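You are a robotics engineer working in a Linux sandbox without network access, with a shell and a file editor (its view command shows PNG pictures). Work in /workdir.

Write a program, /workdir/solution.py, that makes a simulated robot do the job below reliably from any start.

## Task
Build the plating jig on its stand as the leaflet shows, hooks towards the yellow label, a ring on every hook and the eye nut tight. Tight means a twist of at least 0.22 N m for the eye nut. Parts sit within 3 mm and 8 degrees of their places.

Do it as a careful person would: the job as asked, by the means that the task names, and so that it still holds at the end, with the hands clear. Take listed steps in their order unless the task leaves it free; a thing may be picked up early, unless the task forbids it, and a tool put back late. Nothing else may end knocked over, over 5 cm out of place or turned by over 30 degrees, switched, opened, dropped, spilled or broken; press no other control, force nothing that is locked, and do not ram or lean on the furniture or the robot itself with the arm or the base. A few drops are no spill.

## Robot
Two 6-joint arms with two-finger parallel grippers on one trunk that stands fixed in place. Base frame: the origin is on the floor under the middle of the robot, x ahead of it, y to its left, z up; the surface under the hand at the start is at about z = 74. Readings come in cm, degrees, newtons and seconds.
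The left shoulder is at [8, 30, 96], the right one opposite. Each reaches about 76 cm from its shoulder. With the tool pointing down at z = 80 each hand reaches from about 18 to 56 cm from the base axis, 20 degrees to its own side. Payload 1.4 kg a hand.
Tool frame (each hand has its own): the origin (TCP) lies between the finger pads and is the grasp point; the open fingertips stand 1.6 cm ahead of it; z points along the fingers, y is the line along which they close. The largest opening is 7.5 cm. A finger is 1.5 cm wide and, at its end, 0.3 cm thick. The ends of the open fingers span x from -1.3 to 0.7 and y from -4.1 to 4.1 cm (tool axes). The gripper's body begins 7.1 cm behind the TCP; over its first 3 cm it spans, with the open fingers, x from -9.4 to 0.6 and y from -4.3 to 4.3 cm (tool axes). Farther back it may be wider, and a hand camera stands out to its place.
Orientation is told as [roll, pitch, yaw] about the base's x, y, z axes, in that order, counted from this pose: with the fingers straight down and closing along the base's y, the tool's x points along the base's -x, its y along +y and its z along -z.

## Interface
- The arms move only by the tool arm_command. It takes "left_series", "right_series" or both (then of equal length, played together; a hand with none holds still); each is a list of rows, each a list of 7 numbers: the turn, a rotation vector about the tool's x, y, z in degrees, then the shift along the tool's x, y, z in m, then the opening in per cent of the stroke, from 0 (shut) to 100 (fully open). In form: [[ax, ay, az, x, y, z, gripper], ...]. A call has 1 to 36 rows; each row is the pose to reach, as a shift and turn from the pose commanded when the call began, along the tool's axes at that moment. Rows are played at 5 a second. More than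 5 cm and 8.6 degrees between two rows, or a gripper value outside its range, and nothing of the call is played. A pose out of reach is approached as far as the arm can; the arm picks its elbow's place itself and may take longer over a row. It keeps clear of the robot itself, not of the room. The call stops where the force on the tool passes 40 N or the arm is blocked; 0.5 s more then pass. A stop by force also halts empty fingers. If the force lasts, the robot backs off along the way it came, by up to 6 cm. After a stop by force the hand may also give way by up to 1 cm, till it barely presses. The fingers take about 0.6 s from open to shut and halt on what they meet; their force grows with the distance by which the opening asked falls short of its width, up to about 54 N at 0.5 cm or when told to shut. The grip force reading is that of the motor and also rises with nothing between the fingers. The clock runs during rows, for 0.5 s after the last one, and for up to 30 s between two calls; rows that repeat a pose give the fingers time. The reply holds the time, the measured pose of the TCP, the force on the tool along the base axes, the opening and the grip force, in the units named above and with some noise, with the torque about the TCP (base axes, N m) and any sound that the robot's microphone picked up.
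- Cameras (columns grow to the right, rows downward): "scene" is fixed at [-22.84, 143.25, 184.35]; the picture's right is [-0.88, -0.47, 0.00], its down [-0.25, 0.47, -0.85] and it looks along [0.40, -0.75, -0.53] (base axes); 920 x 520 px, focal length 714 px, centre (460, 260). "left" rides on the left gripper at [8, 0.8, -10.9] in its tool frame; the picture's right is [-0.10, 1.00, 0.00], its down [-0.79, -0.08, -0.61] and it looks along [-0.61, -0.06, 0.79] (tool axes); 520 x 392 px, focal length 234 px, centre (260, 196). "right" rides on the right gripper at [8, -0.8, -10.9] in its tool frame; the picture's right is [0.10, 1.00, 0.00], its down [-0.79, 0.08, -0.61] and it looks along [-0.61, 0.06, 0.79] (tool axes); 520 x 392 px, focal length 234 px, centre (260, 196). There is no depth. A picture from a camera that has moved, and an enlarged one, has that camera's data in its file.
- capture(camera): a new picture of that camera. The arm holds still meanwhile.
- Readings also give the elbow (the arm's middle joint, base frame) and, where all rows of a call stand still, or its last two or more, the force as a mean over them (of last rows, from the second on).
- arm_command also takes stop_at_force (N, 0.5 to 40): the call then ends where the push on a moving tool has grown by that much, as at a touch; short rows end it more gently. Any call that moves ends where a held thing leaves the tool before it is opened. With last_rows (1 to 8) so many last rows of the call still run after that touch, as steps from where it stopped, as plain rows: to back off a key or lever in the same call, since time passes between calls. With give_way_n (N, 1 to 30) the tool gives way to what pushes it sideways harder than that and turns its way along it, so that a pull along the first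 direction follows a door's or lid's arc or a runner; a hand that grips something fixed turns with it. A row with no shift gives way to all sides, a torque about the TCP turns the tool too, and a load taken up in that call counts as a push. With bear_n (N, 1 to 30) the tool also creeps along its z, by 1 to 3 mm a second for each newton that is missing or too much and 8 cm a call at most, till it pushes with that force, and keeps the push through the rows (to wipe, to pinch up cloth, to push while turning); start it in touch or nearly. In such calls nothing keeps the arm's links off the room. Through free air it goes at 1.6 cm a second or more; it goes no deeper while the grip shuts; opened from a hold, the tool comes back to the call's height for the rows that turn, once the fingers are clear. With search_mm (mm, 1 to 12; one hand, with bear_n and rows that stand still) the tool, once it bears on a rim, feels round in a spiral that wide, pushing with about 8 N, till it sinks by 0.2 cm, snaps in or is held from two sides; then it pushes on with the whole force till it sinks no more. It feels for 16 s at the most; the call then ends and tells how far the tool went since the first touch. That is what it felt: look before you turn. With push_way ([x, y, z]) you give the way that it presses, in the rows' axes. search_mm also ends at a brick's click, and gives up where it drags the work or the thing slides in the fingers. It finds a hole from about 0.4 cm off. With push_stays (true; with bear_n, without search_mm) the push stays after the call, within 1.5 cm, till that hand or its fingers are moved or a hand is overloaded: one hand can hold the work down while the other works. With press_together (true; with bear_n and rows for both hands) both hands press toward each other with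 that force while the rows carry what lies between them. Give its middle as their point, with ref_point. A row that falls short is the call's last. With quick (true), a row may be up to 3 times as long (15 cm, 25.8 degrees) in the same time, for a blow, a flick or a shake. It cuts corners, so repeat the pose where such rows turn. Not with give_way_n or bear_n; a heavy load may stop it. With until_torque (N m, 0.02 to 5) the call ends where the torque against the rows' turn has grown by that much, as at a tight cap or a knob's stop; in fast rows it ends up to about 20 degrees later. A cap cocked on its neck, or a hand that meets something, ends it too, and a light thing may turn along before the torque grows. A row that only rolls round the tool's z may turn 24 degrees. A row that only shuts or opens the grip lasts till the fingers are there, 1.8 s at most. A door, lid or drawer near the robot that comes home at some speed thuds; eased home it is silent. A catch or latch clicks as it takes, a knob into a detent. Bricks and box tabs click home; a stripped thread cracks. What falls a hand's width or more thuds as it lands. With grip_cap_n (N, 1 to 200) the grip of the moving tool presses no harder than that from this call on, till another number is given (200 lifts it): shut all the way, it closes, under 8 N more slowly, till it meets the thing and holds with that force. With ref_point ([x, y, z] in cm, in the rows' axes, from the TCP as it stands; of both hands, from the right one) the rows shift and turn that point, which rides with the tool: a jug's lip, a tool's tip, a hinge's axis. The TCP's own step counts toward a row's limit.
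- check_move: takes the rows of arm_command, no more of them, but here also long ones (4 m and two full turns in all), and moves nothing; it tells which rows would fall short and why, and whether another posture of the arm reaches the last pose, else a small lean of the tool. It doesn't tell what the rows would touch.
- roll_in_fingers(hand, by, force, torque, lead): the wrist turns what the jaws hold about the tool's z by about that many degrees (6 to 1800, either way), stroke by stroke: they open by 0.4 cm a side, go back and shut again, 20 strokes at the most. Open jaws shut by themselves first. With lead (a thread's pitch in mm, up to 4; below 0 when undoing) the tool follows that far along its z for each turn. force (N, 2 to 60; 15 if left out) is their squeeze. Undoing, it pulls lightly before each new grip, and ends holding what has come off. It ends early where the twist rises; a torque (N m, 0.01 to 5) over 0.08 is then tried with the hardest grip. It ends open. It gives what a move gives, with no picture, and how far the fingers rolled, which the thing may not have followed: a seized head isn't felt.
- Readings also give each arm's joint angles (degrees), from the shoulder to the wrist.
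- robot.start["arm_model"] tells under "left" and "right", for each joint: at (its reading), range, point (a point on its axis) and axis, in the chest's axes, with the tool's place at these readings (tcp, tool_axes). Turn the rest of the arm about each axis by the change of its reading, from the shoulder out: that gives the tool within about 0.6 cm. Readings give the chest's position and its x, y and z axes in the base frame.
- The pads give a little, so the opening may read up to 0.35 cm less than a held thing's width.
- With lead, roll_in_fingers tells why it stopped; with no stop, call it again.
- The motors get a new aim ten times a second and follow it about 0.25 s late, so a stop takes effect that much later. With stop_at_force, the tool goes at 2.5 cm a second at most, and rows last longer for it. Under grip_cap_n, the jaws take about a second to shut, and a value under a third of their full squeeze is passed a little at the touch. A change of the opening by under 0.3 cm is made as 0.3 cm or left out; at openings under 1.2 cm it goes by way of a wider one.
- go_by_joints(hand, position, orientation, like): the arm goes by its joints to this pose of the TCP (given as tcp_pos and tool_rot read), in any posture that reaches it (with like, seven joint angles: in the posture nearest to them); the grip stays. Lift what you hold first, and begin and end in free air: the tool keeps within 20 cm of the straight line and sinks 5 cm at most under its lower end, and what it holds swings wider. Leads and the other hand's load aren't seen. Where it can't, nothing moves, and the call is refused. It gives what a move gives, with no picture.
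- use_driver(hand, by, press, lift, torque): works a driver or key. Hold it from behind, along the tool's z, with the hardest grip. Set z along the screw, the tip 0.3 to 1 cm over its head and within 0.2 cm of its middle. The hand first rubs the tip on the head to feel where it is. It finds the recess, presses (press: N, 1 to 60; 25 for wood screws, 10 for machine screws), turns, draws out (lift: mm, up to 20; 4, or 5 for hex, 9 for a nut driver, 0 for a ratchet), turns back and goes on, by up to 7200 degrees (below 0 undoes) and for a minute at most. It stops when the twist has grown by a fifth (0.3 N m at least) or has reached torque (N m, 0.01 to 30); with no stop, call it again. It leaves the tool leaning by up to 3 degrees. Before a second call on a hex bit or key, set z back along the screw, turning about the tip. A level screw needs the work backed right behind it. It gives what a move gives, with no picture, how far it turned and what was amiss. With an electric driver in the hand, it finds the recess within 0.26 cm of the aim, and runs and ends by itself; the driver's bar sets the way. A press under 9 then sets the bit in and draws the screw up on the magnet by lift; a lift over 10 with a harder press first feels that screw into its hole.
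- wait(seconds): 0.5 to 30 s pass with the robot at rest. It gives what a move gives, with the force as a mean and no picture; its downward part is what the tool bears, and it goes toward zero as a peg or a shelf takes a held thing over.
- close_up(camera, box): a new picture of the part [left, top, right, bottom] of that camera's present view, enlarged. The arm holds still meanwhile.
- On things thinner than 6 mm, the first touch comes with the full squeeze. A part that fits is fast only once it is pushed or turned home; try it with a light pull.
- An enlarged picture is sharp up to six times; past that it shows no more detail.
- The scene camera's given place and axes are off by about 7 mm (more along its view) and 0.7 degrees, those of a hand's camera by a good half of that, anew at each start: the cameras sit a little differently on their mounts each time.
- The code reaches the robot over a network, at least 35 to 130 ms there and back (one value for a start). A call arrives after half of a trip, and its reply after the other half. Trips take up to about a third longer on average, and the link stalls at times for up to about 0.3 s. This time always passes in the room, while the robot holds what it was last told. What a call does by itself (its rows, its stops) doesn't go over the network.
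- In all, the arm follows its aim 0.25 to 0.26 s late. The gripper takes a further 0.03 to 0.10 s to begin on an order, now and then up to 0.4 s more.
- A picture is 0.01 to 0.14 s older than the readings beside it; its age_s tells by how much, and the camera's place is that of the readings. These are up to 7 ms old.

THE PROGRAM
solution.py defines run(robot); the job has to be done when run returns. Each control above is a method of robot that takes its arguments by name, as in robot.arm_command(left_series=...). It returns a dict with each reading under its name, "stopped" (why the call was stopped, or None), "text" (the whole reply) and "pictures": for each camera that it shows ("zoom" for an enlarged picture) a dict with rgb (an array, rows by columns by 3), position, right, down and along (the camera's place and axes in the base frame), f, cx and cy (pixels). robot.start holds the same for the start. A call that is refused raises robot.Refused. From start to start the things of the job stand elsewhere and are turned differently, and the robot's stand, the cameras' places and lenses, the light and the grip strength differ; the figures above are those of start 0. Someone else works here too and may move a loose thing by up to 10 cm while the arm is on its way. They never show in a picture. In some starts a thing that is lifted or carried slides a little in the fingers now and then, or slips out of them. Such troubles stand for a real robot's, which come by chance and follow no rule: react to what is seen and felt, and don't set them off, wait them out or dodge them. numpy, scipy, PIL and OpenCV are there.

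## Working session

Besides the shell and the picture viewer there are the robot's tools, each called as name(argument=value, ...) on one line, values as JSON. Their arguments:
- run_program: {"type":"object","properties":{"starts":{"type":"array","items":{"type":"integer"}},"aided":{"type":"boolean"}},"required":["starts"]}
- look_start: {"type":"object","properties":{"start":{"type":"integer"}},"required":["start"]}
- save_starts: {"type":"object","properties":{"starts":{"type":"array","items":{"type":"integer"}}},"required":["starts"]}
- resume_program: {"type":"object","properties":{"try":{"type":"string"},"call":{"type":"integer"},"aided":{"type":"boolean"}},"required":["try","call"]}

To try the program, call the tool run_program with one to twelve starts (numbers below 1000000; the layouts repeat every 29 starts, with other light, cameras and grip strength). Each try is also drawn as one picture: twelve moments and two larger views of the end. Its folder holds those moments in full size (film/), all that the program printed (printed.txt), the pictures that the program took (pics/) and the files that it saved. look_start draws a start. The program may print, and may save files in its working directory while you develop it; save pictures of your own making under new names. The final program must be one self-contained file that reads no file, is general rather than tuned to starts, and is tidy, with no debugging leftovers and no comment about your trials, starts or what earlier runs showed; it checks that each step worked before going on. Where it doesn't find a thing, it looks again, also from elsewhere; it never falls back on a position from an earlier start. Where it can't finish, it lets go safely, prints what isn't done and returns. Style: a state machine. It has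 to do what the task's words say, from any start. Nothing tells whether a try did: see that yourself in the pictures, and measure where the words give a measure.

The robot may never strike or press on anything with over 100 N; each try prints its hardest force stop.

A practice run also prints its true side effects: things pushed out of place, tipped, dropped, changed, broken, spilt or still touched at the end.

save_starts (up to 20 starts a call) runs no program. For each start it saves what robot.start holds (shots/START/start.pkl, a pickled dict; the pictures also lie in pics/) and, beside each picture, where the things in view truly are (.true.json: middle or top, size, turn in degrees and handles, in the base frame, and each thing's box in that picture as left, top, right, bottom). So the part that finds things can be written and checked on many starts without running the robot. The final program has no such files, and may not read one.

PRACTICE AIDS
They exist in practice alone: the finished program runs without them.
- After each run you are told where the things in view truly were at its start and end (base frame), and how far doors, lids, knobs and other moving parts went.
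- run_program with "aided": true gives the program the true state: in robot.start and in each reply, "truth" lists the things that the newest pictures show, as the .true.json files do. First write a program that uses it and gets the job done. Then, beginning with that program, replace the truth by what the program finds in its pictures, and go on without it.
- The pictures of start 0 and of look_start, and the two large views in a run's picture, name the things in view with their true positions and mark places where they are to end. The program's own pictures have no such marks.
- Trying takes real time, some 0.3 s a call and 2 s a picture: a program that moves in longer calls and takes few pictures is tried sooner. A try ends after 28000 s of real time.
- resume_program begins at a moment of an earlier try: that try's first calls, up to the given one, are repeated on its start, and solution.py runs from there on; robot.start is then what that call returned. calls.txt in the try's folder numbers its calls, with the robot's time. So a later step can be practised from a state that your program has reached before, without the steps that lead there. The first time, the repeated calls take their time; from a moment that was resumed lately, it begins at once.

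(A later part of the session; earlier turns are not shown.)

```bash
cd /workdir; cat src/a_head.py src/b_shapes.py
```

```text
"""Builds the plating jig: tubes, hook bars, rings, washer and eye nut, in the leaflet's order.

One Kalman filter holds the arms' calibration, the cameras' mounts and the pose of every thing; it is fed by
fitting the things' outlines to pictures. A sampling planner picks hand, grasp and path for each part, and a
state machine takes each part from "find" to "check". Lengths are in cm, angles in degrees unless noted.
"""
import itertools
import math
from collections import Counter, namedtuple
from functools import lru_cache

import cv2
import numpy as np
from scipy.optimize import least_squares, linear_sum_assignment
from scipy.spatial import ConvexHull
from scipy.spatial.distance import cdist
from scipy.spatial.transform import Rotation

TABLE = 74.0
SIDES = {"left": 1.0, "right": -1.0}
RANDOM = np.random.default_rng(0)


class Trouble(Exception):
    """A step did not work out; the state machine decides what comes next."""


class Slip(Trouble):
    """A held part has left the fingers."""


# ---------------------------------------------------------------- poses

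def unit(v):
    v = np.asarray(v, float)
    return v / (np.linalg.norm(v, axis=-1, keepdims=True) + 1e-12)


def rotation(vector):
    """Rotation matrix of a rotation vector in radians."""
    return cv2.Rodrigues(np.asarray(vector, float))[0]


def rotation_vector(R):
    axis = np.array([R[2, 1] - R[1, 2], R[0, 2] - R[2, 0], R[1, 0] - R[0, 1]]) / 2
    sine, cosine = np.linalg.norm(axis), (np.trace(R) - 1) / 2
    if sine < 1e-6:
        return axis if cosine > 0 else cv2.Rodrigues(np.ascontiguousarray(R))[0].ravel()
    return axis * math.atan2(sine, cosine) / sine


def turn(axis, degrees):
    """Pose (or stack of poses) turned about the x, y or z axis."""
    a = np.radians(np.asarray(degrees, float))
    T = np.zeros(a.shape + (4, 4))
    k = "xyz".index(axis)
    i, j = (k + 1) % 3, (k + 2) % 3
    T[..., k, k] = T[..., 3, 3] = 1
    T[..., i, i] = T[..., j, j] = np.cos(a)
    T[..., j, i] = np.sin(a)
    T[..., i, j] = -np.sin(a)
    return T


def shift(x=0.0, y=0.0, z=0.0):
    """Pose (or stack of poses) shifted from the origin."""
    p = np.stack(np.broadcast_arrays(x, y, z), -1)
    T = np.tile(np.eye(4), p.shape[:-1] + (1, 1))
    T[..., :3, 3] = p
    return T


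def pose(R, p):
    T = np.eye(4)
    T[:3, :3], T[:3, 3] = R, p
    return T


def inverse(T):
    return np.linalg.inv(T)


def carry(T, points):
    """Points of a frame, seen from its parent."""
    return np.asarray(points, float) @ np.swapaxes(T[..., :3, :3], -1, -2) + (
        T[:3, 3] if T.ndim == 2 else T[..., None, :3, 3])


def nudge(step):
    """Pose of a small step: three shifts and a rotation vector in radians."""
    return pose(rotation(step[3:]), step[:3])


def step_of(T):
    return np.r_[T[:3, 3], rotation_vector(T[:3, :3])]


def apart(A, B):
    """Distance and angle between two poses."""
    step = step_of(inverse(A) @ B)
    return np.linalg.norm(step[:3]), math.degrees(np.linalg.norm(step[3:]))


def spread(*sigmas):
    """Covariance of a pose from standard deviations: (shift, angle) or three shifts and three angles."""
    s = np.repeat(np.array(sigmas, float), 6 // len(sigmas))
    return np.diag(np.r_[s[:3], np.radians(s[3:])] ** 2)


def ramp(x, low, high):
    return np.clip((x - low) / (high - low), 0, 1)


def azimuth_of(v):
    return math.degrees(math.atan2(v[1], v[0]))


def bearing(sight):
    """Azimuth of a line of sight, and how steeply it looks down."""
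    return azimuth_of(sight), -math.degrees(math.asin(unit(sight)[2]))


DOWN = turn("y", 180)


def pointing(azimuth, pitch, roll=0.0):
    """Tool orientation: fingers raised by pitch from straight down, towards the azimuth."""
    return turn("z", azimuth) @ turn("y", -np.asarray(pitch)) @ DOWN @ turn("z", roll)


# ---------------------------------------------------------------- the arms' kinematics

LIMITS = np.array([[-148, 173], [-88, 118], [2, 175], [-88, 88], [2, 178], [-118, 118]], float)
USABLE = LIMITS + np.array([[1.5, -1.5], [1.5, -1.5], [25, -1.5], [1.5, -1.5], [8, -8], [1.5, -1.5]])
UPPER_ARM, FOREARM, FOREARM_RISE, WRIST, HAND, HAND_OFFSET, SHOULDER = 26.4, 24.5, 6.0, 7.4, 16.63, 4.4, 2.0
JOINT_AXES = (2, 1, 1, 1, 0, 2)


def links(sign, q):
    """Frames of the six joints and of the tool, from the arm's base; sign is 1 on the left."""
    q = np.asarray(q, float)
    base = turn("z", -sign * q[..., 0])
    shoulder = base @ shift(SHOULDER) @ turn("y", q[..., 1])
    elbow = shoulder @ shift(z=UPPER_ARM) @ turn("y", q[..., 2] - 90)
    wrist = elbow @ shift(FOREARM, 0, FOREARM_RISE) @ turn("y", q[..., 3] - 90)
    swing = wrist @ shift(z=-WRIST) @ turn("x", sign * (q[..., 4] - 90))
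    roll = swing @ turn("z", sign * q[..., 5])
    return base, shoulder, elbow, wrist, swing, roll, roll @ shift(-HAND_OFFSET, 0, -HAND) @ DOWN


def moments(sign, q, weights):
    """Joint torques in N m that hold up some weights: each a link's number, a point on it, and newtons."""
    frames, torques = links(sign, q), np.zeros(np.shape(q))
    for link, point, newtons in weights:
        place = (frames[link] @ [*point, 1])[..., :3]
        for k, T in enumerate(frames[:min(link + 1, 6)]):
            torques[..., k] += np.cross(T[..., :3, JOINT_AXES[k]], place - T[..., :3, 3])[..., 2] * newtons / 100
    return torques * [-sign, 1, 1, 1, sign, sign]


def joints_for(sign, T):
    """Joint angles for tool poses in the arm's base, and how many degrees each has to spare."""
    R = T[..., :3, :3]
    V = T[..., :3, 3] - R @ [HAND_OFFSET, 0, HAND]
    azimuth = np.degrees(np.arctan2(V[..., 1], V[..., 0]))
    level = turn("z", -azimuth)[..., :3, :3] @ R
    pitch = np.arctan2(-level[..., 0, 2], -level[..., 2, 2])
    swing = np.degrees(np.arcsin(np.clip(level[..., 1, 2], -1, 1)))
    out = np.hypot(V[..., 0], V[..., 1]) - SHOULDER + WRIST * np.sin(pitch)
    up = V[..., 2] + WRIST * np.cos(pitch)
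    fore = math.hypot(FOREARM, FOREARM_RISE)
    cosine = (out ** 2 + up ** 2 - UPPER_ARM ** 2 - fore ** 2) / (2 * UPPER_ARM * fore)
    bend = np.arccos(np.clip(cosine, -1, 1))
    shoulder = np.degrees(np.arctan2(out, up) - np.arctan2(fore * np.sin(bend), UPPER_ARM + fore * np.cos(bend)))
    elbow = np.degrees(bend + math.atan2(FOREARM_RISE, FOREARM))
    wrist = (np.degrees(pitch) - shoulder - elbow) % 360 - 180
    rest = (turn("x", -swing) @ turn("y", -np.degrees(pitch)))[..., :3, :3] @ level @ DOWN[:3, :3]
    roll = np.degrees(np.arctan2(rest[..., 1, 0], rest[..., 0, 0]))
    q = np.stack([-sign * azimuth, shoulder, elbow, wrist, 90 + sign * swing, sign * roll], -1)
    spare = np.minimum(q - LIMITS[:, 0], LIMITS[:, 1] - q)
    spare[..., 2] = np.minimum(spare[..., 2], (np.degrees(bend) - 14) / 2 - 100 * np.maximum(cosine - 1, 0))
    spare[..., 4] -= 8
    return q, spare


# ---------------------------------------------------------------- shapes of the things

def block(xs, ys, zs):
    return np.array([[x, y, z] for x in xs for y in ys for z in zs], float)


def circle(radius, count, z=0.0):
    a = np.arange(count) * 2 * math.pi / count
    return np.c_[radius * np.cos(a), radius * np.sin(a), np.full(count, z)]


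def drum(radius, low, high, count=32):
    return np.vstack([circle(radius, count, low), circle(radius, count, high)])


def upright_circle(radius, z=0.0):
    return circle(radius, 48)[:, [2, 0, 1]] + [0, 0, z]


def rounded_triangle(side, radius):
    """Centre line of a triangle in the y-z plane, apex up, about its centroid."""
    points = []
    for corner in (90, 210, 330):
        centre = side / math.sqrt(3) * np.array([math.cos(math.radians(corner)), math.sin(math.radians(corner))])
        arc = np.radians(corner + np.linspace(-60, 60, 5))
        points += list(centre + radius * np.c_[np.cos(arc), np.sin(arc)])
        ahead = np.array([math.cos(math.radians(corner + 150)), math.sin(math.radians(corner + 150))])
        points += list(points[-1] + np.arange(1, 12)[:, None] / 12 * side * ahead)
    return np.c_[np.zeros(len(points)), points]


class Shape:
    """Painted convex pieces and at most one closed wire.

    slim is half the width of its thinnest telling part; rough is how far its outline may be misjudged.
    """

    def __init__(self, pieces=(), wire=None, slim=0.5, rough=0.02):
        self.pieces, self.wire, self.slim, self.rough = pieces, wire, slim, rough
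        self.paints = np.array([paint for _, paint in pieces] + ([wire[2]] if wire else []))
        self.planes, self.first = np.zeros((0, 4)), []
        self.ends, self.faces, self.owner = np.zeros((0, 2, 3)), np.zeros((0, 2, 4)), np.zeros(0, int)
        for index, (points, _) in enumerate(pieces):
            hull = ConvexHull(points)
            self.first.append(len(self.planes))
            self.planes = np.vstack([self.planes, np.unique(hull.equations.round(5) + 0.0, axis=0)])
            creases = [(np.delete(corners, k), [face, other])
                       for face, (corners, others) in enumerate(zip(hull.simplices, hull.neighbors))
                       for k, other in enumerate(others)
                       if other > face and hull.equations[face, :3] @ hull.equations[other, :3] < 0.9999]
            self.ends = np.vstack([self.ends, [points[corners] for corners, _ in creases]])
            self.faces = np.vstack([self.faces, [hull.equations[pair] for _, pair in creases]])
            self.owner = np.r_[self.owner, [index] * len(creases)]
        self.boxes = np.array([[points.min(0), points.max(0)] for points, _ in pieces]
                              + ([[wire[0].min(0) - wire[1], wire[0].max(0) + wire[1]]] if wire else []))
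        self.corners = block(*np.array([self.boxes[:, 0].min(0), self.boxes[:, 1].max(0)]).T)
        self.middle = self.corners.mean(0)
        self.radius = np.linalg.norm(self.corners[0] - self.middle)

    def depths(self, eye, rays):
        """How far along each ray each part is met; infinite for a miss."""
        found = []
        if self.first:
            slope = rays @ self.planes[:, :3].T
            t = -(self.planes[:, :3] @ eye + self.planes[:, 3]) / np.where(np.abs(slope) < 1e-9, 1e-9, slope)
            enter = np.maximum.reduceat(np.where(slope < 0, t, -np.inf), self.first, 1)
            leave = np.minimum.reduceat(np.where(slope >= 0, t, np.inf), self.first, 1)
            found.append(np.where((enter < leave) & (enter > 0), enter, np.inf))
        if self.wire:
            line, length = self.wire[0] - eye, np.linalg.norm(rays, axis=1, keepdims=True)
            along = rays / length @ line.T
            hit = ((line ** 2).sum(1) - along ** 2 < self.wire[1] ** 2) & (along > 0)
            found.append(np.where(hit, along, np.inf).min(1, keepdims=True) / length)
        return np.hstack(found)

    def distance(self, points):
        """Distance of points from the shape, never overstated; negative inside."""
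        beyond = np.maximum(self.boxes[:, 0] - points[:, None], points[:, None] - self.boxes[:, 1])
        distance = np.linalg.norm(np.maximum(beyond, 0), axis=2) + np.minimum(beyond.max(2), 0)
        if self.first:
            faces = np.maximum.reduceat(points @ self.planes[:, :3].T + self.planes[:, 3], self.first, 1)
            distance[:, :len(self.first)] = np.maximum(distance[:, :len(self.first)], faces)
        if self.wire:
            distance[:, -1] = cdist(points, self.wire[0]).min(1) - self.wire[1]
        return distance.min(1)

    def rim(self, eye):
        """The outline as seen from the eye: its segments, their outward directions and their parts.

        Glossy green shows no colour at a grazing angle; wood is told by the edges of its top.
        """
        grazing = 0.14 * (self.paints[self.owner] == "green") * np.linalg.norm(eye - self.ends.mean(1), axis=1)
        facing = self.faces[..., :3] @ eye + self.faces[..., 3] > grazing[:, None] * (self.faces[..., 2] > 0.9)
        top_of_wood = (self.faces[..., 2] > 0.9).any(1) & facing.any(1)
        on_rim = np.where(self.paints[self.owner] == "wood", top_of_wood, facing[:, 0] != facing[:, 1])
        ends, outward, owner = self.ends[on_rim], self.faces[on_rim, :, :3].sum(1), self.owner[on_rim]
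        if self.wire:
            line = np.stack([self.wire[0], np.roll(self.wire[0], 1, 0)], 1)
            across = unit(np.cross(line[:, 1] - line[:, 0], line[:, 0] - eye))
            for side in (across, -across):
                ends = np.vstack([ends, line + self.wire[1] * side[:, None]])
                outward, owner = np.vstack([outward, side]), np.r_[owner, [len(self.first)] * len(line)]
        return ends, outward, owner


PLATE_TOP, POST_TOP, STUD_FOOT, STUD_TOP = 1.6, 24.0, 24.4, 26.2
TUBE_LENGTH, HUB_HEIGHT, WASHER_HEIGHT, EYE_CENTRE = 6.0, 1.6, 0.5, 3.55
HOOK_PLACES = (-12.0, -4.0, 4.0, 12.0)
HOOK_PROFILE = ((-0.5, 1.04), (-1.59, 1.04), (-2.18, 0.42), (-2.88, 0.42), (-3.68, 1.28))
DIP_X, DIP_Z = -2.53, 0.42
SLOT_PITCH, ROW_PITCH, RACK_FLOOR, RACK_TOP = 4.2, 7.8, 0.94, 2.1


def bar_pieces():
    section = [(x * a, 0.74 + z * b) for x, z in ((0.52, 0.54), (0.45, 0.61)) for a in (1, -1) for b in (1, -1)]
    hub = [block((-half, half), (-half, half), zs) for half, zs in ((1.38, (0.09, 1.53)), (1.2, (0, HUB_HEIGHT)))]
    pieces = [(np.vstack(hub), "green")]
    pieces += [(np.array([(x, sign * y, z) for x, z in section for y in (1.4, 13.0)]), "green") for sign in (1, -1)]
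    for place in HOOK_PLACES:
        for stretch in zip(HOOK_PROFILE, HOOK_PROFILE[1:]):
            corners = [(x, place + y, z - down) for x, z in stretch for y in (-0.28, 0.28) for down in (0, 0.27)]
            pieces.append((np.array(corners), "mirror"))
    return pieces


def rack_pieces():
    pieces = [(block((-8.47, 8.47), (-11.97, 11.97), (0, RACK_FLOOR)), "wood")]
    for slot in (np.arange(4) - 1.5) * SLOT_PITCH:
        pieces += [(block((slot + side * 0.32, slot + side * 0.84), (-11.2, 11.2), (RACK_FLOOR, RACK_TOP)), "wood")
                   for side in (1, -1)]
    return pieces


@lru_cache(maxsize=None)
def hand_shape(opening):
    """Fingers and gripper body in the tool's frame."""
    pieces = [(block((-9.4, 0.6), (-4.5, 4.5), (-9.0, -7.1)), "gripper"),
              (drum(3.0, -19.0, -9.0, 8) - [HAND_OFFSET, 0, 0], "gripper")]
    stations = ((1.6, -0.55, 0.0, 0.22), (-1.5, -3.3, 0.0, 0.72), (-5.7, -7.0, 0.35, 2.7))
    for sign in (1, -1):
        for pair, paint in ((stations[:2], "finger"), (stations[1:], "gripper")):
            pieces.append((np.array([(x, sign * (opening / 2 + y), z) for z, back, inner, outer in pair
                                     for x in (back, 0.62) for y in (inner, outer)]), paint))
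        pieces.append((block((-9.4, 0.62), sign * (opening / 2 + np.array([0.35, 2.7])), (-7.1, -5.7)), "gripper"))
    return Shape(pieces, slim=0.6)


SHAPES = {
    "stand": Shape([(block((-6, 6), (-8.5, 8.5), (0, PLATE_TOP)), "grey"),
                    (np.vstack([block((-0.6, 0.6), (-0.6, 0.6), (PLATE_TOP, POST_TOP)),
                                block((-0.4, 0.4), (-0.4, 0.4), (STUD_FOOT,))]), "copper"),
                    (np.vstack([drum(0.36, STUD_FOOT, STUD_TOP - 0.2, 16), circle(0.31, 16, STUD_TOP)]), "copper")],
                   slim=0.6),
    "rack": Shape(rack_pieces(), slim=0.2, rough=0.04),
    "leaflet": Shape([(carry(turn("y", 30), block((0, 0.2), (-21, 21), (0, 30.7))), "paper")], slim=3.0, rough=0.3),
    "tube": Shape([(drum(1.4, -TUBE_LENGTH / 2, TUBE_LENGTH / 2), "yellow")], slim=1.0),
    "bar": Shape(bar_pieces(), slim=0.5),
    "washer": Shape([(drum(1.4, -WASHER_HEIGHT / 2, WASHER_HEIGHT / 2), "copper")], slim=0.4),
    "nut": Shape([(drum(1.2, 0, 1.4), "copper")]
                 + [(block((-0.25, 0.25), (0.58 * sign, 1.12 * sign), (1.4, 2.4)), "copper") for sign in (1, -1)],
                 wire=(upright_circle(1.35, EYE_CENTRE), 0.35, "copper"), slim=0.35),
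    "large ring": Shape(wire=(upright_circle(2.16), 0.245, "steel"), slim=0.2, rough=0.03),
    "triangle ring": Shape(wire=(rounded_triangle(3.0, 0.65), 0.205, "steel"), slim=0.2, rough=0.03),
    "small ring": Shape(wire=(upright_circle(1.5), 0.2, "brass"), slim=0.2, rough=0.03),
}
STACK_KINDS = ("tube", "bar", "washer", "nut")
RING_KINDS = ("large ring", "triangle ring", "small ring")
RING_SLOTS = [(kind, shift((slot - 1.5) * SLOT_PITCH, (1 - row) * ROW_PITCH, RACK_FLOOR - SHAPES[kind].corners[0, 2]))
              for row, kind in enumerate(RING_KINDS) for slot in range(4)]
LINK_SHAPES = {1: Shape([(block((-3, 3), (-3.3, 3.3), (-3, UPPER_ARM + 3)), "robot")]),
               2: Shape([(block((-3, FOREARM + 3), (-3.3, 3.3), (0, FOREARM_RISE + 3)), "robot")]),
               3: Shape([(block((-3, 7), (-3.3, 3.3), (-WRIST - 3, 3)), "robot")])}
POST = Shape(SHAPES["stand"].pieces[1:])
JIG = Shape([(block((-6, 2.5), (-14.5, 14.5), (0, 25.5)), "unknown")])
CAMERA = Shape([(block((7, 10.5), (-2.5, 2.5), (-13.6, -10.2)), "robot"),
                (block((0, 7), (-1, 1), (-13, -11)), "robot")])
TRUNK = Shape([(block((-20, 12), (-47, 47), (-22, -9)), "robot"), (block((-20, 10), (-47, 47), (-9, -4)), "robot"),
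               (block((-20, -4), (-6, 6), (-4, 70)), "robot")])
FOG = Shape([(block((0, 60), (-70, 70), (0, 27)), "unknown")])
MIST = Shape([(block((18, 100), (-70, 110), (0, 7)), "unknown")])


@lru_cache(maxsize=None)
def hand_balls(sign):
    """Balls that fill the shut hand, in the tool's frame: centre, radius, extra room wanted, and way of opening."""
    rows = ((1.45, (-0.45, 0.45), 0.12, 0.17, 0), (0.7, (-1.1, -0.35, 0.38), 0.18, 0.22, 0),
            (-0.3, (-1.9, -0.8, 0.3), 0.27, 0.3, 0), (-1.5, (-2.9, -1.3, 0.25), 0.37, 0.4, 0.1),
            (-3.0, (-4.0, -2.0, -0.1), 0.8, 0.7, 0.1), (-4.7, (-5.2, -2.8, -0.4), 1.25, 1.0, 0.2),
            (-6.4, (-8.2, -5.4, -2.8, -0.5), 1.5, 1.2, 0.2))
    balls = [(x, side * y, z, radius, room, side) for z, xs, y, radius, room in rows for x in xs for side in (1, -1)]
    balls += [(x, y, -8.05, 1.1, 0.2, 0) for x in (-8.5, -5.8, -3.0, -0.4) for y in (-3.5, -1.75, 0, 1.75, 3.5)]
    balls += [(-HAND_OFFSET, 0, -11.5, 3.3, 0.5, 0), (-HAND_OFFSET, 0, -HAND, 3.8, 0.8, 0), (2, 0, -12, 0.9, 0.3, 0),
              (5, 0, -12, 0.9, 0.3, 0), (8.8, 0.8 * sign, -11.9, 1.7, 0.2, 0)]
    return np.array(balls)


ARM_BALLS = {1: np.array([(0, 0, z, 4.2, 1.0) for z in (14, 20, UPPER_ARM)]),
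             2: np.array([(x, 0, FOREARM_RISE, 3.8, 1.0) for x in (4, 9, 14, 19, FOREARM)]),
             3: np.array([(4, 0, -WRIST, 3.3, 1.0)])}


@lru_cache(maxsize=None)
def load_balls(kind):
    """Balls that fill a carried thing, in its own frame."""
    if kind == "bar":
        balls = [(0, y, 0.75, 0.7) for y in np.linspace(-12.4, 12.4, 19)] + [(0, 0, 0.8, 0.8)]
        balls += [(x, y, 0.7, 0.65) for y in HOOK_PLACES for x in (-1.8, -3.1)]
    elif kind == "tube":
        balls = [(0, 0, z, 1.4) for z in (-1.6, 0, 1.6)]
    elif kind == "nut":
        balls = [(0, 0, 1.2, 1.2), (0, 0, EYE_CENTRE, 1.7)]
    elif kind == "washer":
        balls = [(*point, 0.25) for point in circle(1.15, 8)]
    else:
        balls = [(*point, SHAPES[kind].wire[1]) for point in SHAPES[kind].wire[0][::3]]
    return np.c_[balls, np.zeros((len(balls), 2))]
```

```bash
cd /workdir; cat src/c_vision.py
```

```text
# ---------------------------------------------------------------- pictures

WOOD = np.array([0.21, 0.33, 5.05])
SHARP, DIRECTIONS = ("steel", "brass", "mirror", "wood"), 16
PAINTS = {
    "green": lambda red, warm, light: ramp(-red, 0.05, 0.35),
    "yellow": lambda red, warm, light: ramp(warm - 1.5 * red, 0.25, 0.6) * ramp(red, -0.1, 0),
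    "copper": lambda red, warm, light: ramp(red, 0.29, 0.43) * ramp(warm - 1.5 * red, 0.35, 0.15),
    "grey": lambda red, warm, light: ramp(warm, 0.25, 0.1) * ramp(red, -0.25, -0.12),
    "finger": lambda red, warm, light: ramp(warm, 0.3, 0.15) * ramp(light, 4.9, 4.4),
    "paper": lambda red, warm, light: ramp(warm, 0.22, 0.12) * ramp(red, -0.12, -0.05) * ramp(light, 4.9, 5.15),
    "steel": lambda red, warm, light: ramp(warm + red, 0.6, 0.3) * ramp(red, -0.25, -0.12),
    "brass": lambda red, warm, light: ramp(warm, 0.55, 0.85),
    "table": lambda red, warm, light: ramp(abs(red - 0.22), 0.16, 0.1) * ramp(abs(warm - 0.38), 0.24, 0.16),
}


class View:
    """One picture, with the frame of its camera and the camera's colour cast."""

    def __init__(self, picture, frame, cast):
        self.rgb, self.frame, self.cast = picture["rgb"].astype(np.float32), frame, cast
        self.focal, self.centre = picture["f"], np.array([picture["cx"], picture["cy"]])
        self.size = np.array(self.rgb.shape[1::-1])
        self.maps = {}
        self.refresh()

    def refresh(self):
        self.camera = self.frame.world()
        self.eye = self.camera[:3, 3]

    def local(self, points):
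        return (points - self.eye) @ self.camera[:3, :3]

    def project(self, points):
        local = self.local(points)
        return self.centre + self.focal * local[..., :2] / np.maximum(local[..., 2:], 0.5)

    def rays(self, pixels):
        flat = (pixels - self.centre) / self.focal
        return np.concatenate([flat, np.ones(flat.shape[:-1] + (1,))], -1) @ self.camera[:3, :3].T

    def on_level(self, pixels, z):
        rays = self.rays(pixels)
        return self.eye + rays * (z - self.eye[2]) / np.minimum(rays[..., 2:], -1e-3)

    def inside(self, pixels, border=4):
        return np.all((pixels > border) & (pixels < self.size - border), -1)

    def colour(self, rgb):
        """Redness, warmth and lightness, with the camera's cast taken out."""
        r, g, b = np.moveaxis(np.log(rgb + 6), -1, 0)
        return r - g - self.cast[0], g - b - self.cast[1], (r + g + b) / 3 - self.cast[2]

    def paint_map(self, paint, blur=0):
        if (paint, blur) not in self.maps:
            if blur:
                self.maps[paint, blur] = cv2.GaussianBlur(self.paint_map(paint), (0, 0), blur / 2)
            else:
                self.maps[paint, blur] = PAINTS[paint](*self.colour(self.rgb)).astype(np.float32)
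        return self.maps[paint, blur]

    def edge_maps(self):
        """Sharp edges of any colour: their strength, their direction, and the distance to them by direction."""
        if "edges" not in self.maps:
            down, right = np.gradient(cv2.GaussianBlur(np.sqrt(self.rgb + 6), (0, 0), 0.8), axis=(0, 1))
            slope = np.sqrt((down ** 2 + right ** 2).sum(2))
            angle = np.arctan2(2 * (down * right).sum(2), (right ** 2 - down ** 2).sum(2)) / 2
            grid, across = np.dstack(np.indices(slope.shape)[::-1]) + 0.5, np.dstack([np.cos(angle), np.sin(angle)])
            beside = [[lookup(slope, grid + k * way * across) for way in (1, -1)] for k in (1, 3)]
            strength = (slope - np.mean(beside[1], 0)) / (0.025 + 0.6 * np.percentile(slope, 30))
            crest = (slope >= np.max(beside[0], 0)) & (strength > 1) & (slope > 1.3 * np.min(beside[1], 0))
            labels = cv2.connectedComponents(np.uint8(crest))[1]
            crest &= np.bincount(labels.ravel(), np.minimum(strength, 5).ravel())[labels] > 30
            distances = [cv2.distanceTransform(np.uint8(~(crest & (np.cos(2 * (angle - way)) > 0.84))), cv2.DIST_L2, 3)
                         for way in np.arange(DIRECTIONS) * math.pi / DIRECTIONS]
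            self.maps["edges"] = strength, angle, np.array(distances)
        return self.maps["edges"]

    def edge_distance(self, pixels, normals):
        """Distance in pixels to the nearest sharp edge that has about this normal."""
        way = np.round(np.arctan2(normals[..., 1], normals[..., 0]) * DIRECTIONS / math.pi).astype(int) % DIRECTIONS
        column, row = np.moveaxis(np.clip(pixels, 0, self.size - 1).astype(int), -1, 0)
        return self.edge_maps()[2][way, row, column]

    def slopes(self, points, normals, origin):
        """How the points move along their normals in the picture, per step of their thing about the origin."""
        local = self.local(points)
        gradient = np.c_[normals, -(normals * local[:, :2]).sum(1) / local[:, 2]] * self.focal / local[:, 2:]
        gradient = gradient @ self.camera[:3, :3].T
        return np.c_[gradient, np.cross(points - origin, gradient)]


def lookup(image, pixels):
    pixels = (pixels - 0.5).astype(np.float32)
    return cv2.remap(image, pixels[..., 0], pixels[..., 1], cv2.INTER_LINEAR, borderMode=cv2.BORDER_REPLICATE)


def colour_cast(view):
    """How many samples of the table's wood show, and the camera's cast that they give."""
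    pixels = view.project(block(np.arange(28, 62.0), np.arange(-25, 60.0), (TABLE,)))
    pixels = pixels[view.inside(pixels)]
    if len(pixels) < 300:
        return 0, view.cast
    red, warm, light = view.colour(lookup(view.rgb, pixels[None])[0])
    wood = (red > 0.08) & (red < 0.5) & (warm > 0.15) & (warm < 0.7) & (light > 4.2)
    if wood.sum() < 200:
        return 0, view.cast
    return wood.sum(), np.median([red[wood], warm[wood], light[wood]], 1) - WOOD + view.cast


def first_hits(view, pixels, shape, T):
    """Depth at which each pixel's ray meets each part of a shape."""
    rays, to_middle = view.rays(pixels), carry(T, shape.middle) - view.eye
    near = np.linalg.norm(np.cross(unit(rays), to_middle), axis=1) < shape.radius
    depths = np.full((len(pixels), len(shape.paints)), np.inf)
    if near.any():
        depths[near] = shape.depths((view.eye - T[:3, 3]) @ T[:3, :3], rays[near] @ T[:3, :3])
    return depths


def outline(view, shape, T, others, gap=6.0):
    """Points of a shape's outline that should show in the picture, their picture normals and their paints."""
    ends, outward, owner = shape.rim((view.eye - T[:3, 3]) @ T[:3, :3])
    ends, outward = carry(T, ends), outward @ T[:3, :3].T
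    pixels = view.project(ends)
    lengths = np.linalg.norm(np.diff(np.clip(pixels, -view.size, 2 * view.size), axis=1)[:, 0], axis=1)
    enlarged = view.focal > 20 * view.local(ends[:, 0])[:, 2]
    lengths *= np.isin(shape.paints[owner], [*PAINTS, "wood"]) | (shape.paints[owner] == "mirror") & enlarged
    counts = np.diff(np.r_[0, np.round(np.cumsum(np.minimum(lengths / gap, 120)))]).astype(int)
    which = np.repeat(np.arange(len(counts)), counts)
    share = (np.arange(len(which)) - (np.cumsum(counts) - counts)[which] + 0.5) / counts[which]
    along = ends[which, 1] - ends[which, 0]
    points = ends[which, 0] + along * share[:, None]
    shown = view.inside(view.project(points)) & (view.local(points)[:, 2] > 2)
    which, along, points = which[shown], along[shown], points[shown]
    pixels, depth, owner = view.project(points), view.local(points)[:, 2:], owner[which]
    normals = unit(view.project(points + along * 1e-3) - pixels)[:, ::-1] * [-1, 1]
    normals *= np.sign(((view.project(points + 1e-3 * outward[which]) - pixels) * normals).sum(1))[:, None]
    paints, count = shape.paints[owner], len(points)
    probes = np.vstack([pixels - 1.5 * normals, pixels + 3.0 * normals])
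    clear = np.ones(count, bool)
    for index, (other, place) in enumerate([(shape, T)] + others):
        hits = first_hits(view, probes, other, place)
        if index == 0:
            hits[np.arange(count), owner] = np.inf
            hits[count + np.flatnonzero(owner < len(shape.pieces)), owner[owner < len(shape.pieces)]] = np.inf
        alike = np.isfinite(hits[count:]) & (paints[:, None] == other.paints) & (other.paints != "wood")
        clear &= ~((np.minimum(hits[:count], hits[count:]) < depth - 0.1) | alike).any(1)
    return points[clear], normals[clear], paints[clear]


def find_edges(view, pixels, normals, paints, reach):
    """Where along each normal its paint ends, and how clearly."""
    offsets = np.arange(-reach - 4, reach + 5.0)
    line = pixels[:, None] + offsets[:, None] * normals[:, None]
    tangents = normals[:, None, ::-1] * [-1, 1]
    rgb = sum(lookup(view.rgb, line + k * tangents) for k in (-1, 0, 1)) / 3
    colour, painted = view.colour(rgb), np.zeros(rgb.shape[:2])
    for paint in set(paints):
        painted[paints == paint] = PAINTS[paint](*colour)[paints == paint]

    def mean_at(values, *places):
        return sum(values[:, k:k + 2 * reach + 1] for k in places) / len(places)

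    jump = np.linalg.norm(mean_at(rgb, 3) - mean_at(rgb, 5), axis=2)
    score = (mean_at(painted, 1, 2, 3) - mean_at(painted, 5, 6, 7)) * (0.6 + 0.4 * ramp(jump, 0, 60))
    places, rows = np.arange(-reach, reach + 1), np.arange(len(pixels))
    best = np.argmax(score * (1 - 0.4 * (places / (reach + 1)) ** 2), 1)
    near = rgb[rows[:, None], best[:, None] + np.arange(9)]
    change = np.maximum((-np.diff(near, axis=1) * (near[:, :2] - near[:, 7:]).mean(1)[:, None]).sum(2), 0)
    change[:, [0, -1]] = 0
    change = np.maximum(change - 0.3 * change.max(1, keepdims=True), 0)
    return places[best] + change @ (np.arange(8) - 3.5) / (change.sum(1) + 1e-9), score[rows, best]


def find_sharp_edges(view, pixels, normals, reach):
    """Where along each normal a sharp edge crosses it, and how clearly; for metal, which mirrors any colour."""
    strength, angle, _ = view.edge_maps()
    offsets, rows = np.arange(-reach - 1, reach + 2.0), np.arange(len(pixels))
    line, tangents = pixels[:, None] + offsets[:, None] * normals[:, None], normals[:, None, ::-1] * [-1, 1]
    facing = np.arctan2(normals[:, 1:], normals[:, :1])
    profile = sum(lookup(strength, line + k * tangents) for k in (-1.5, 0, 1.5)) / 3
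    square = lookup(np.cos(2 * angle), line) * np.cos(2 * facing) + lookup(np.sin(2 * angle), line) * np.sin(2 * facing)
    before, here, after = profile[:, :-2], profile[:, 1:-1], profile[:, 2:]
    score = ramp(here, 0.3, 3.0) * ramp(square[:, 1:-1], 0.5, 0.8) * (here >= np.maximum(before, after))
    best = np.argmax(score * (1 - 0.6 * (offsets[1:-1] / (reach + 1)) ** 2), 1)
    peak = (after - before) / np.maximum(2 * (2 * here - before - after), 1e-6)
    return offsets[best + 1] + np.clip(peak[rows, best], -0.5, 0.5), score[rows, best]


def stepped(T, step, origin):
    """T after a step in world axes about the origin."""
    R = rotation(step[3:])
    return pose(R, origin - R @ origin + step[:3]) @ T


def paint_rater(view, points, normals, paints, origin):
    """Rates steps of an outline by the paint inside it against the paint outside, or by sharp edges along it."""
    def rate(steps, scale):
        pixels = view.project(points + steps[:, None, :3] + np.cross(steps[:, None, 3:], points - origin))
        score = np.zeros(len(steps))
        for paint in set(paints):
            k = paints == paint
            if paint in SHARP:
                score += (1 / (1 + (view.edge_distance(pixels[:, k], normals[k]) / min(scale, 5)) ** 2)).sum(1)
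            else:
                image = view.paint_map(paint, 2 ** int(math.log2(scale)))
                inner, outer = (lookup(image, pixels[:, k] + sign * scale * normals[k]) for sign in (-1, 1))
                score += (inner - outer).sum(1)
        return score / len(points)
    return rate


def wire_rater(view, shape, T, others):
    """Rates steps of a shiny wire by the sharp edges along both its sides, and a little by its paint."""
    line, thickness, paint = shape.wire
    line = line @ T[:3, :3].T
    grid = block(*(np.arange(3.0, size, 6) for size in view.size), (0,))[:, :2]
    near = np.linalg.norm(np.cross(unit(view.rays(grid)), T[:3, 3] - view.eye), axis=1) < shape.radius
    nearest = np.full(len(grid), 1e3)
    for other, place in others:
        nearest[near] = np.minimum(nearest[near], first_hits(view, grid[near], other, place).min(1))
    nearest = cv2.erode(nearest.reshape(-1, len(set(grid[:, 1]))).T.astype(np.float32), np.ones((2, 2)))

    def rate(steps, scale):
        points = line @ np.swapaxes(Rotation.from_rotvec(steps[:, 3:]).as_matrix(), 1, 2) + steps[:, None, :3] + T[:3, 3]
        pixels, depth = view.project(points), view.local(points)[..., 2]
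        along = np.roll(pixels, 1, 1) - np.roll(pixels, -1, 1)
        normals, half = unit(along)[..., ::-1] * [-1, 1], (thickness * view.focal / np.maximum(depth, 2))[..., None]
        weights, image, score = np.sqrt(np.linalg.norm(along, axis=2)), view.paint_map(paint, 2), 0
        for side in (normals, -normals):
            rim = pixels + half * side
            fits = 1 / (1 + (view.edge_distance(rim, normals) / scale) ** 2)
            fits += 0.3 * (lookup(image, pixels + 0.5 * half * side) - lookup(image, rim + (1.5 + scale) * side))
            shown = view.inside(rim) & (lookup(nearest, rim / 6) > depth - 0.3)
            score += (np.where(shown, fits, 0.55) * weights).sum(1) / weights.sum(1)
        return score
    return rate


def coarse_step(view, shape, T, others, prior):
    """Random search, within the prior, for the step that lays the outline on its borders in the picture."""
    origin = T[:3, 3]
    points, normals, paints = outline(view, shape, T, others)
    picked = RANDOM.permutation(len(points))[:130]
    if len(picked) < 8:
        return np.zeros(6)
    points, normals, paints = points[picked], normals[picked], paints[picked]
    root = np.linalg.cholesky(prior)
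    slopes = view.slopes(points, normals, origin) @ root
    stiffness = slopes.T @ slopes / len(points)
    doubt = math.sqrt(np.trace(stiffness))
    if doubt < 1.0:
        return np.zeros(6)
    slim = shape.slim * view.focal / np.median(view.local(points)[:, 2])
    scale, kept = max(min(doubt / 1.5, slim), 1.5), 12
    if shape.pieces:
        rate = paint_rater(view, points, normals, paints, origin)
    else:
        rate, scale, kept = wire_rater(view, shape, T, others), min(scale, 4.0), 30
    tries = RANDOM.normal(size=(int(np.clip(400 * doubt / scale, 400, 2000)), 6)) * 1.3
    tries[0] = 0
    for _ in range(4 + int(math.log2(scale))):
        best = tries[np.argsort(0.008 * (tries ** 2).sum(1) - rate(tries @ root.T, scale))[:kept]]
        jitter = np.linalg.cholesky(np.linalg.inv(3 * np.eye(6) + stiffness / (0.7 * scale) ** 2))
        tries = np.vstack([best, np.repeat(best, 20, 0) + RANDOM.normal(size=(20 * kept, 6)) @ jitter.T])
        scale = max(scale * 0.6, 1.5)
    return root @ best[0]


class Fit:
    """A shape's outline fitted to a picture, starting from a pose T with a prior on steps about its origin.

    The shape's own errors put a floor under the result's certainty, most of all along the line of sight.
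    """

    def __init__(self, view, shape, T, others, prior):
        origin, self.quality, self.count, self.surprise = T[:3, 3], 0.0, 0, 0.0
        floor = spread(0.01, 0.1) + np.pad(np.outer(*[0.01 * (origin - view.eye)] * 2), (0, 3))
        self.step, self.pose = coarse_step(view, shape, T, others, prior + floor), T
        certainty = np.linalg.inv(prior + floor)
        for reach in (5, 4, 3, 2) if shape.pieces else (3, 3, 2):
            place = stepped(T, self.step, origin)
            points, normals, paints = outline(view, shape, place, others, 5.0)
            self.count = len(points)
            if self.count < 10:
                return
            pixels, sharp, (offsets, score) = view.project(points), np.isin(paints, SHARP), np.zeros((2, self.count))
            if sharp.any():
                offsets[sharp], score[sharp] = find_sharp_edges(view, pixels[sharp], normals[sharp], reach)
            if not sharp.all():
                offsets[~sharp], score[~sharp] = find_edges(view, pixels[~sharp], normals[~sharp], paints[~sharp], reach)
            slopes = np.c_[view.slopes(points, normals, place[:3, 3]), np.ones(self.count)]
            noise = np.hypot(0.4, shape.rough * view.focal / view.local(points)[:, 2])
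            base = np.zeros((7, 7))
            base[:6, :6], base[6, 6] = certainty, 1 / (0.7 * np.median(noise)) ** 2
            change = np.zeros(7)
            for _ in range(4):
                miss = offsets - slopes @ change
                trust = (score > 0.2) / (1 + (miss / np.maximum(0.5 * reach, 1.5 * noise)) ** 2) ** 2
                weights = trust / noise ** 2 * min(1.0, 30 / (trust.sum() + 1e-9))
                total = base + slopes.T @ (slopes * weights[:, None])
                change = np.linalg.solve(total, slopes.T @ (weights * offsets) - base @ np.r_[self.step, 0])
            self.step = np.r_[self.step[:3] + change[:3],
                              rotation_vector(rotation(change[3:6]) @ rotation(self.step[3:]))]
        total = np.linalg.inv(np.linalg.inv(total)[:6, :6])
        self.pose, self.surprise = stepped(T, self.step, origin), self.step @ certainty @ self.step
        self.quality = np.mean((score > 0.2) & (np.abs(offsets - slopes @ change) < np.maximum(1.2, 1.5 * noise)))
        if not shape.pieces:
            inner = pixels - normals * 0.6 * shape.wire[1] * view.focal / view.local(points)[:, 2:]
            self.quality *= ramp(lookup(view.paint_map(shape.wire[2], 2), inner[None]).mean(), 0.1, 0.3)
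        weight = 0.02 + 0.5 * ramp(self.quality, 0.45, 0.85) ** 2
        damping = weight * np.linalg.inv(np.eye(6) + weight * (total - certainty) @ floor)
        self.information, self.pull = damping @ (total - certainty), damping @ total @ self.step


# ---------------------------------------------------------------- what is believed about the poses

def skew(v):
    return np.array([[0, -v[2], v[1]], [v[2], 0, -v[0]], [-v[1], v[0], 0]])


class Belief:
    """Covariance of the errors of all frames, six numbers each."""

    def __init__(self):
        self.frames, self.covariance = [], np.zeros((0, 0))

    def enrol(self, frame):
        frame.slots = slice(len(self.covariance), len(self.covariance) + 6)
        self.frames.append(frame)
        self.covariance = np.pad(self.covariance, (0, 6))

    def snapshot(self):
        return self.covariance.copy(), [(frame, dict(vars(frame))) for frame in self.frames]

    def restore(self, snapshot):
        self.covariance, self.frames = snapshot[0], [frame for frame, _ in snapshot[1]]
        for frame, state in snapshot[1]:
            vars(frame).update(state)

    def reset(self, frame, doubt):
        self.covariance[frame.slots] = self.covariance[:, frame.slots] = 0
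        self.loosen(frame, doubt)

    def loosen(self, frame, doubt):
        self.covariance[frame.slots, frame.slots] += doubt

    def fade(self, frame, keep, doubt):
        """Lets a frame's offset fade towards zero and its covariance towards the given one."""
        frame.T = nudge(keep * step_of(frame.T))
        self.covariance[frame.slots] *= keep
        self.covariance[:, frame.slots] *= keep
        self.loosen(frame, doubt * (1 - keep ** 2))

    def relative(self, frame, reference, origin):
        """How the errors move a frame against another, about the origin, and the covariance of that."""
        effect = frame.effect(origin) - reference.effect(origin)
        return effect, effect @ self.covariance @ effect.T + spread(0.01, 0.02)

    def absorb(self, frame, camera, fit):
        """Takes in a fit of a frame's pose against a camera."""
        T = frame.world()
        effect, prior = self.relative(frame, camera, T[:3, 3])
        posterior = np.linalg.inv(np.linalg.inv(prior) + fit.information)
        wanted = inverse(camera.world()) @ stepped(T, posterior @ fit.pull, T[:3, 3])
        gain = self.covariance @ effect.T @ np.linalg.inv(prior)
        self.covariance -= gain @ (prior - posterior) @ gain.T
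        self.covariance = (self.covariance + self.covariance.T) / 2
        for _ in range(2 if np.linalg.norm(fit.step[3:]) > 0.02 else 1):
            goal, now = camera.world() @ wanted, frame.world()
            errors = gain @ np.r_[goal[:3, 3] - now[:3, 3], rotation_vector(goal[:3, :3] @ now[:3, :3].T)]
            for each in self.frames:
                each.correct(errors[each.slots])


class Frame:
    """An uncertain pose on a parent frame; None is the world."""

    kind = "hand"

    def __init__(self, belief, parent, T, doubt):
        self.belief = belief
        belief.enrol(self)
        self.put(parent, T, doubt)

    def put(self, parent, T, doubt):
        self.parent, self.T = parent, T
        self.belief.reset(self, doubt)

    def world(self):
        return self.T if self.parent is None else self.parent.world() @ self.T

    def correct(self, errors):
        self.T = self.T @ nudge(errors)

    def own_effect(self, origin):
        T = self.world()
        R = T[:3, :3]
        return np.block([[R, skew(T[:3, 3] - origin) @ R], [np.zeros((3, 3)), R]])

    def effect(self, origin):
        """This frame's step about the origin, in world axes, per error of every frame."""
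        effect = np.zeros((6, len(self.belief.covariance))) if self.parent is None else self.parent.effect(origin)
        effect[:, self.slots] = self.own_effect(origin)
        return effect


class Linkage(Frame):
    """An arm from its base to its tool; its errors are the offsets of the joint readings."""

    def __init__(self, belief, base, sign, reading):
        self.sign, self.offsets = sign, np.zeros(6)
        super().__init__(belief, base, np.eye(4), np.diag(np.radians([1.5, 1.0, 1.5, 2.0, 2.5, 3.0]) ** 2))
        self.read(reading)

    def read(self, reading):
        self.reading = reading
        self.links = links(self.sign, reading + self.offsets)
        self.T = self.links[-1]

    def correct(self, errors):
        self.offsets = self.offsets + np.degrees(errors)
        self.read(self.reading)

    def own_effect(self, origin):
        base, senses = self.parent.world(), (-self.sign, 1, 1, 1, self.sign, self.sign)
        columns = []
        for link, axis, sense in zip(self.links, JOINT_AXES, senses):
            T = base @ link
            columns.append(np.r_[np.cross(T[:3, 3] - origin, T[:3, axis]), T[:3, axis]] * sense)
        return np.array(columns).T


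class Thing(Frame):
    """A frame with a shape. Its slack tells how far it may have moved on its parent since it was last seen."""

    def __init__(self, belief, kind, parent, T, doubt):
        self.kind, self.shape, self.last_fit, self.tries = kind, SHAPES[kind], None, Counter()
        super().__init__(belief, parent, T, doubt)

    def put(self, parent, T, doubt, slack=None):
        super().put(parent, T, doubt)
        self.slack = doubt if slack is None else slack
        self.lost = self.sought = self.guessed = self.propped = False

    def lose(self, last_seen):
        self.put(None, last_seen, spread(1.0, 10.0))
        self.lost = True

    def support(self):
        return "table" if self.parent is None else self.parent.kind

    def stir(self, share):
        self.belief.loosen(self, self.slack * share ** 2)

    def corners(self):
        return carry(self.world(), self.shape.corners)


def in_own_axes(doubt, T):
    """A covariance of steps in a parent's frame, as one of steps of the thing at T."""
    back = T[:3, :3].T
    adjoint = np.block([[back, -back @ skew(T[:3, 3])], [np.zeros((3, 3)), back]])
    return adjoint @ doubt @ adjoint.T
```

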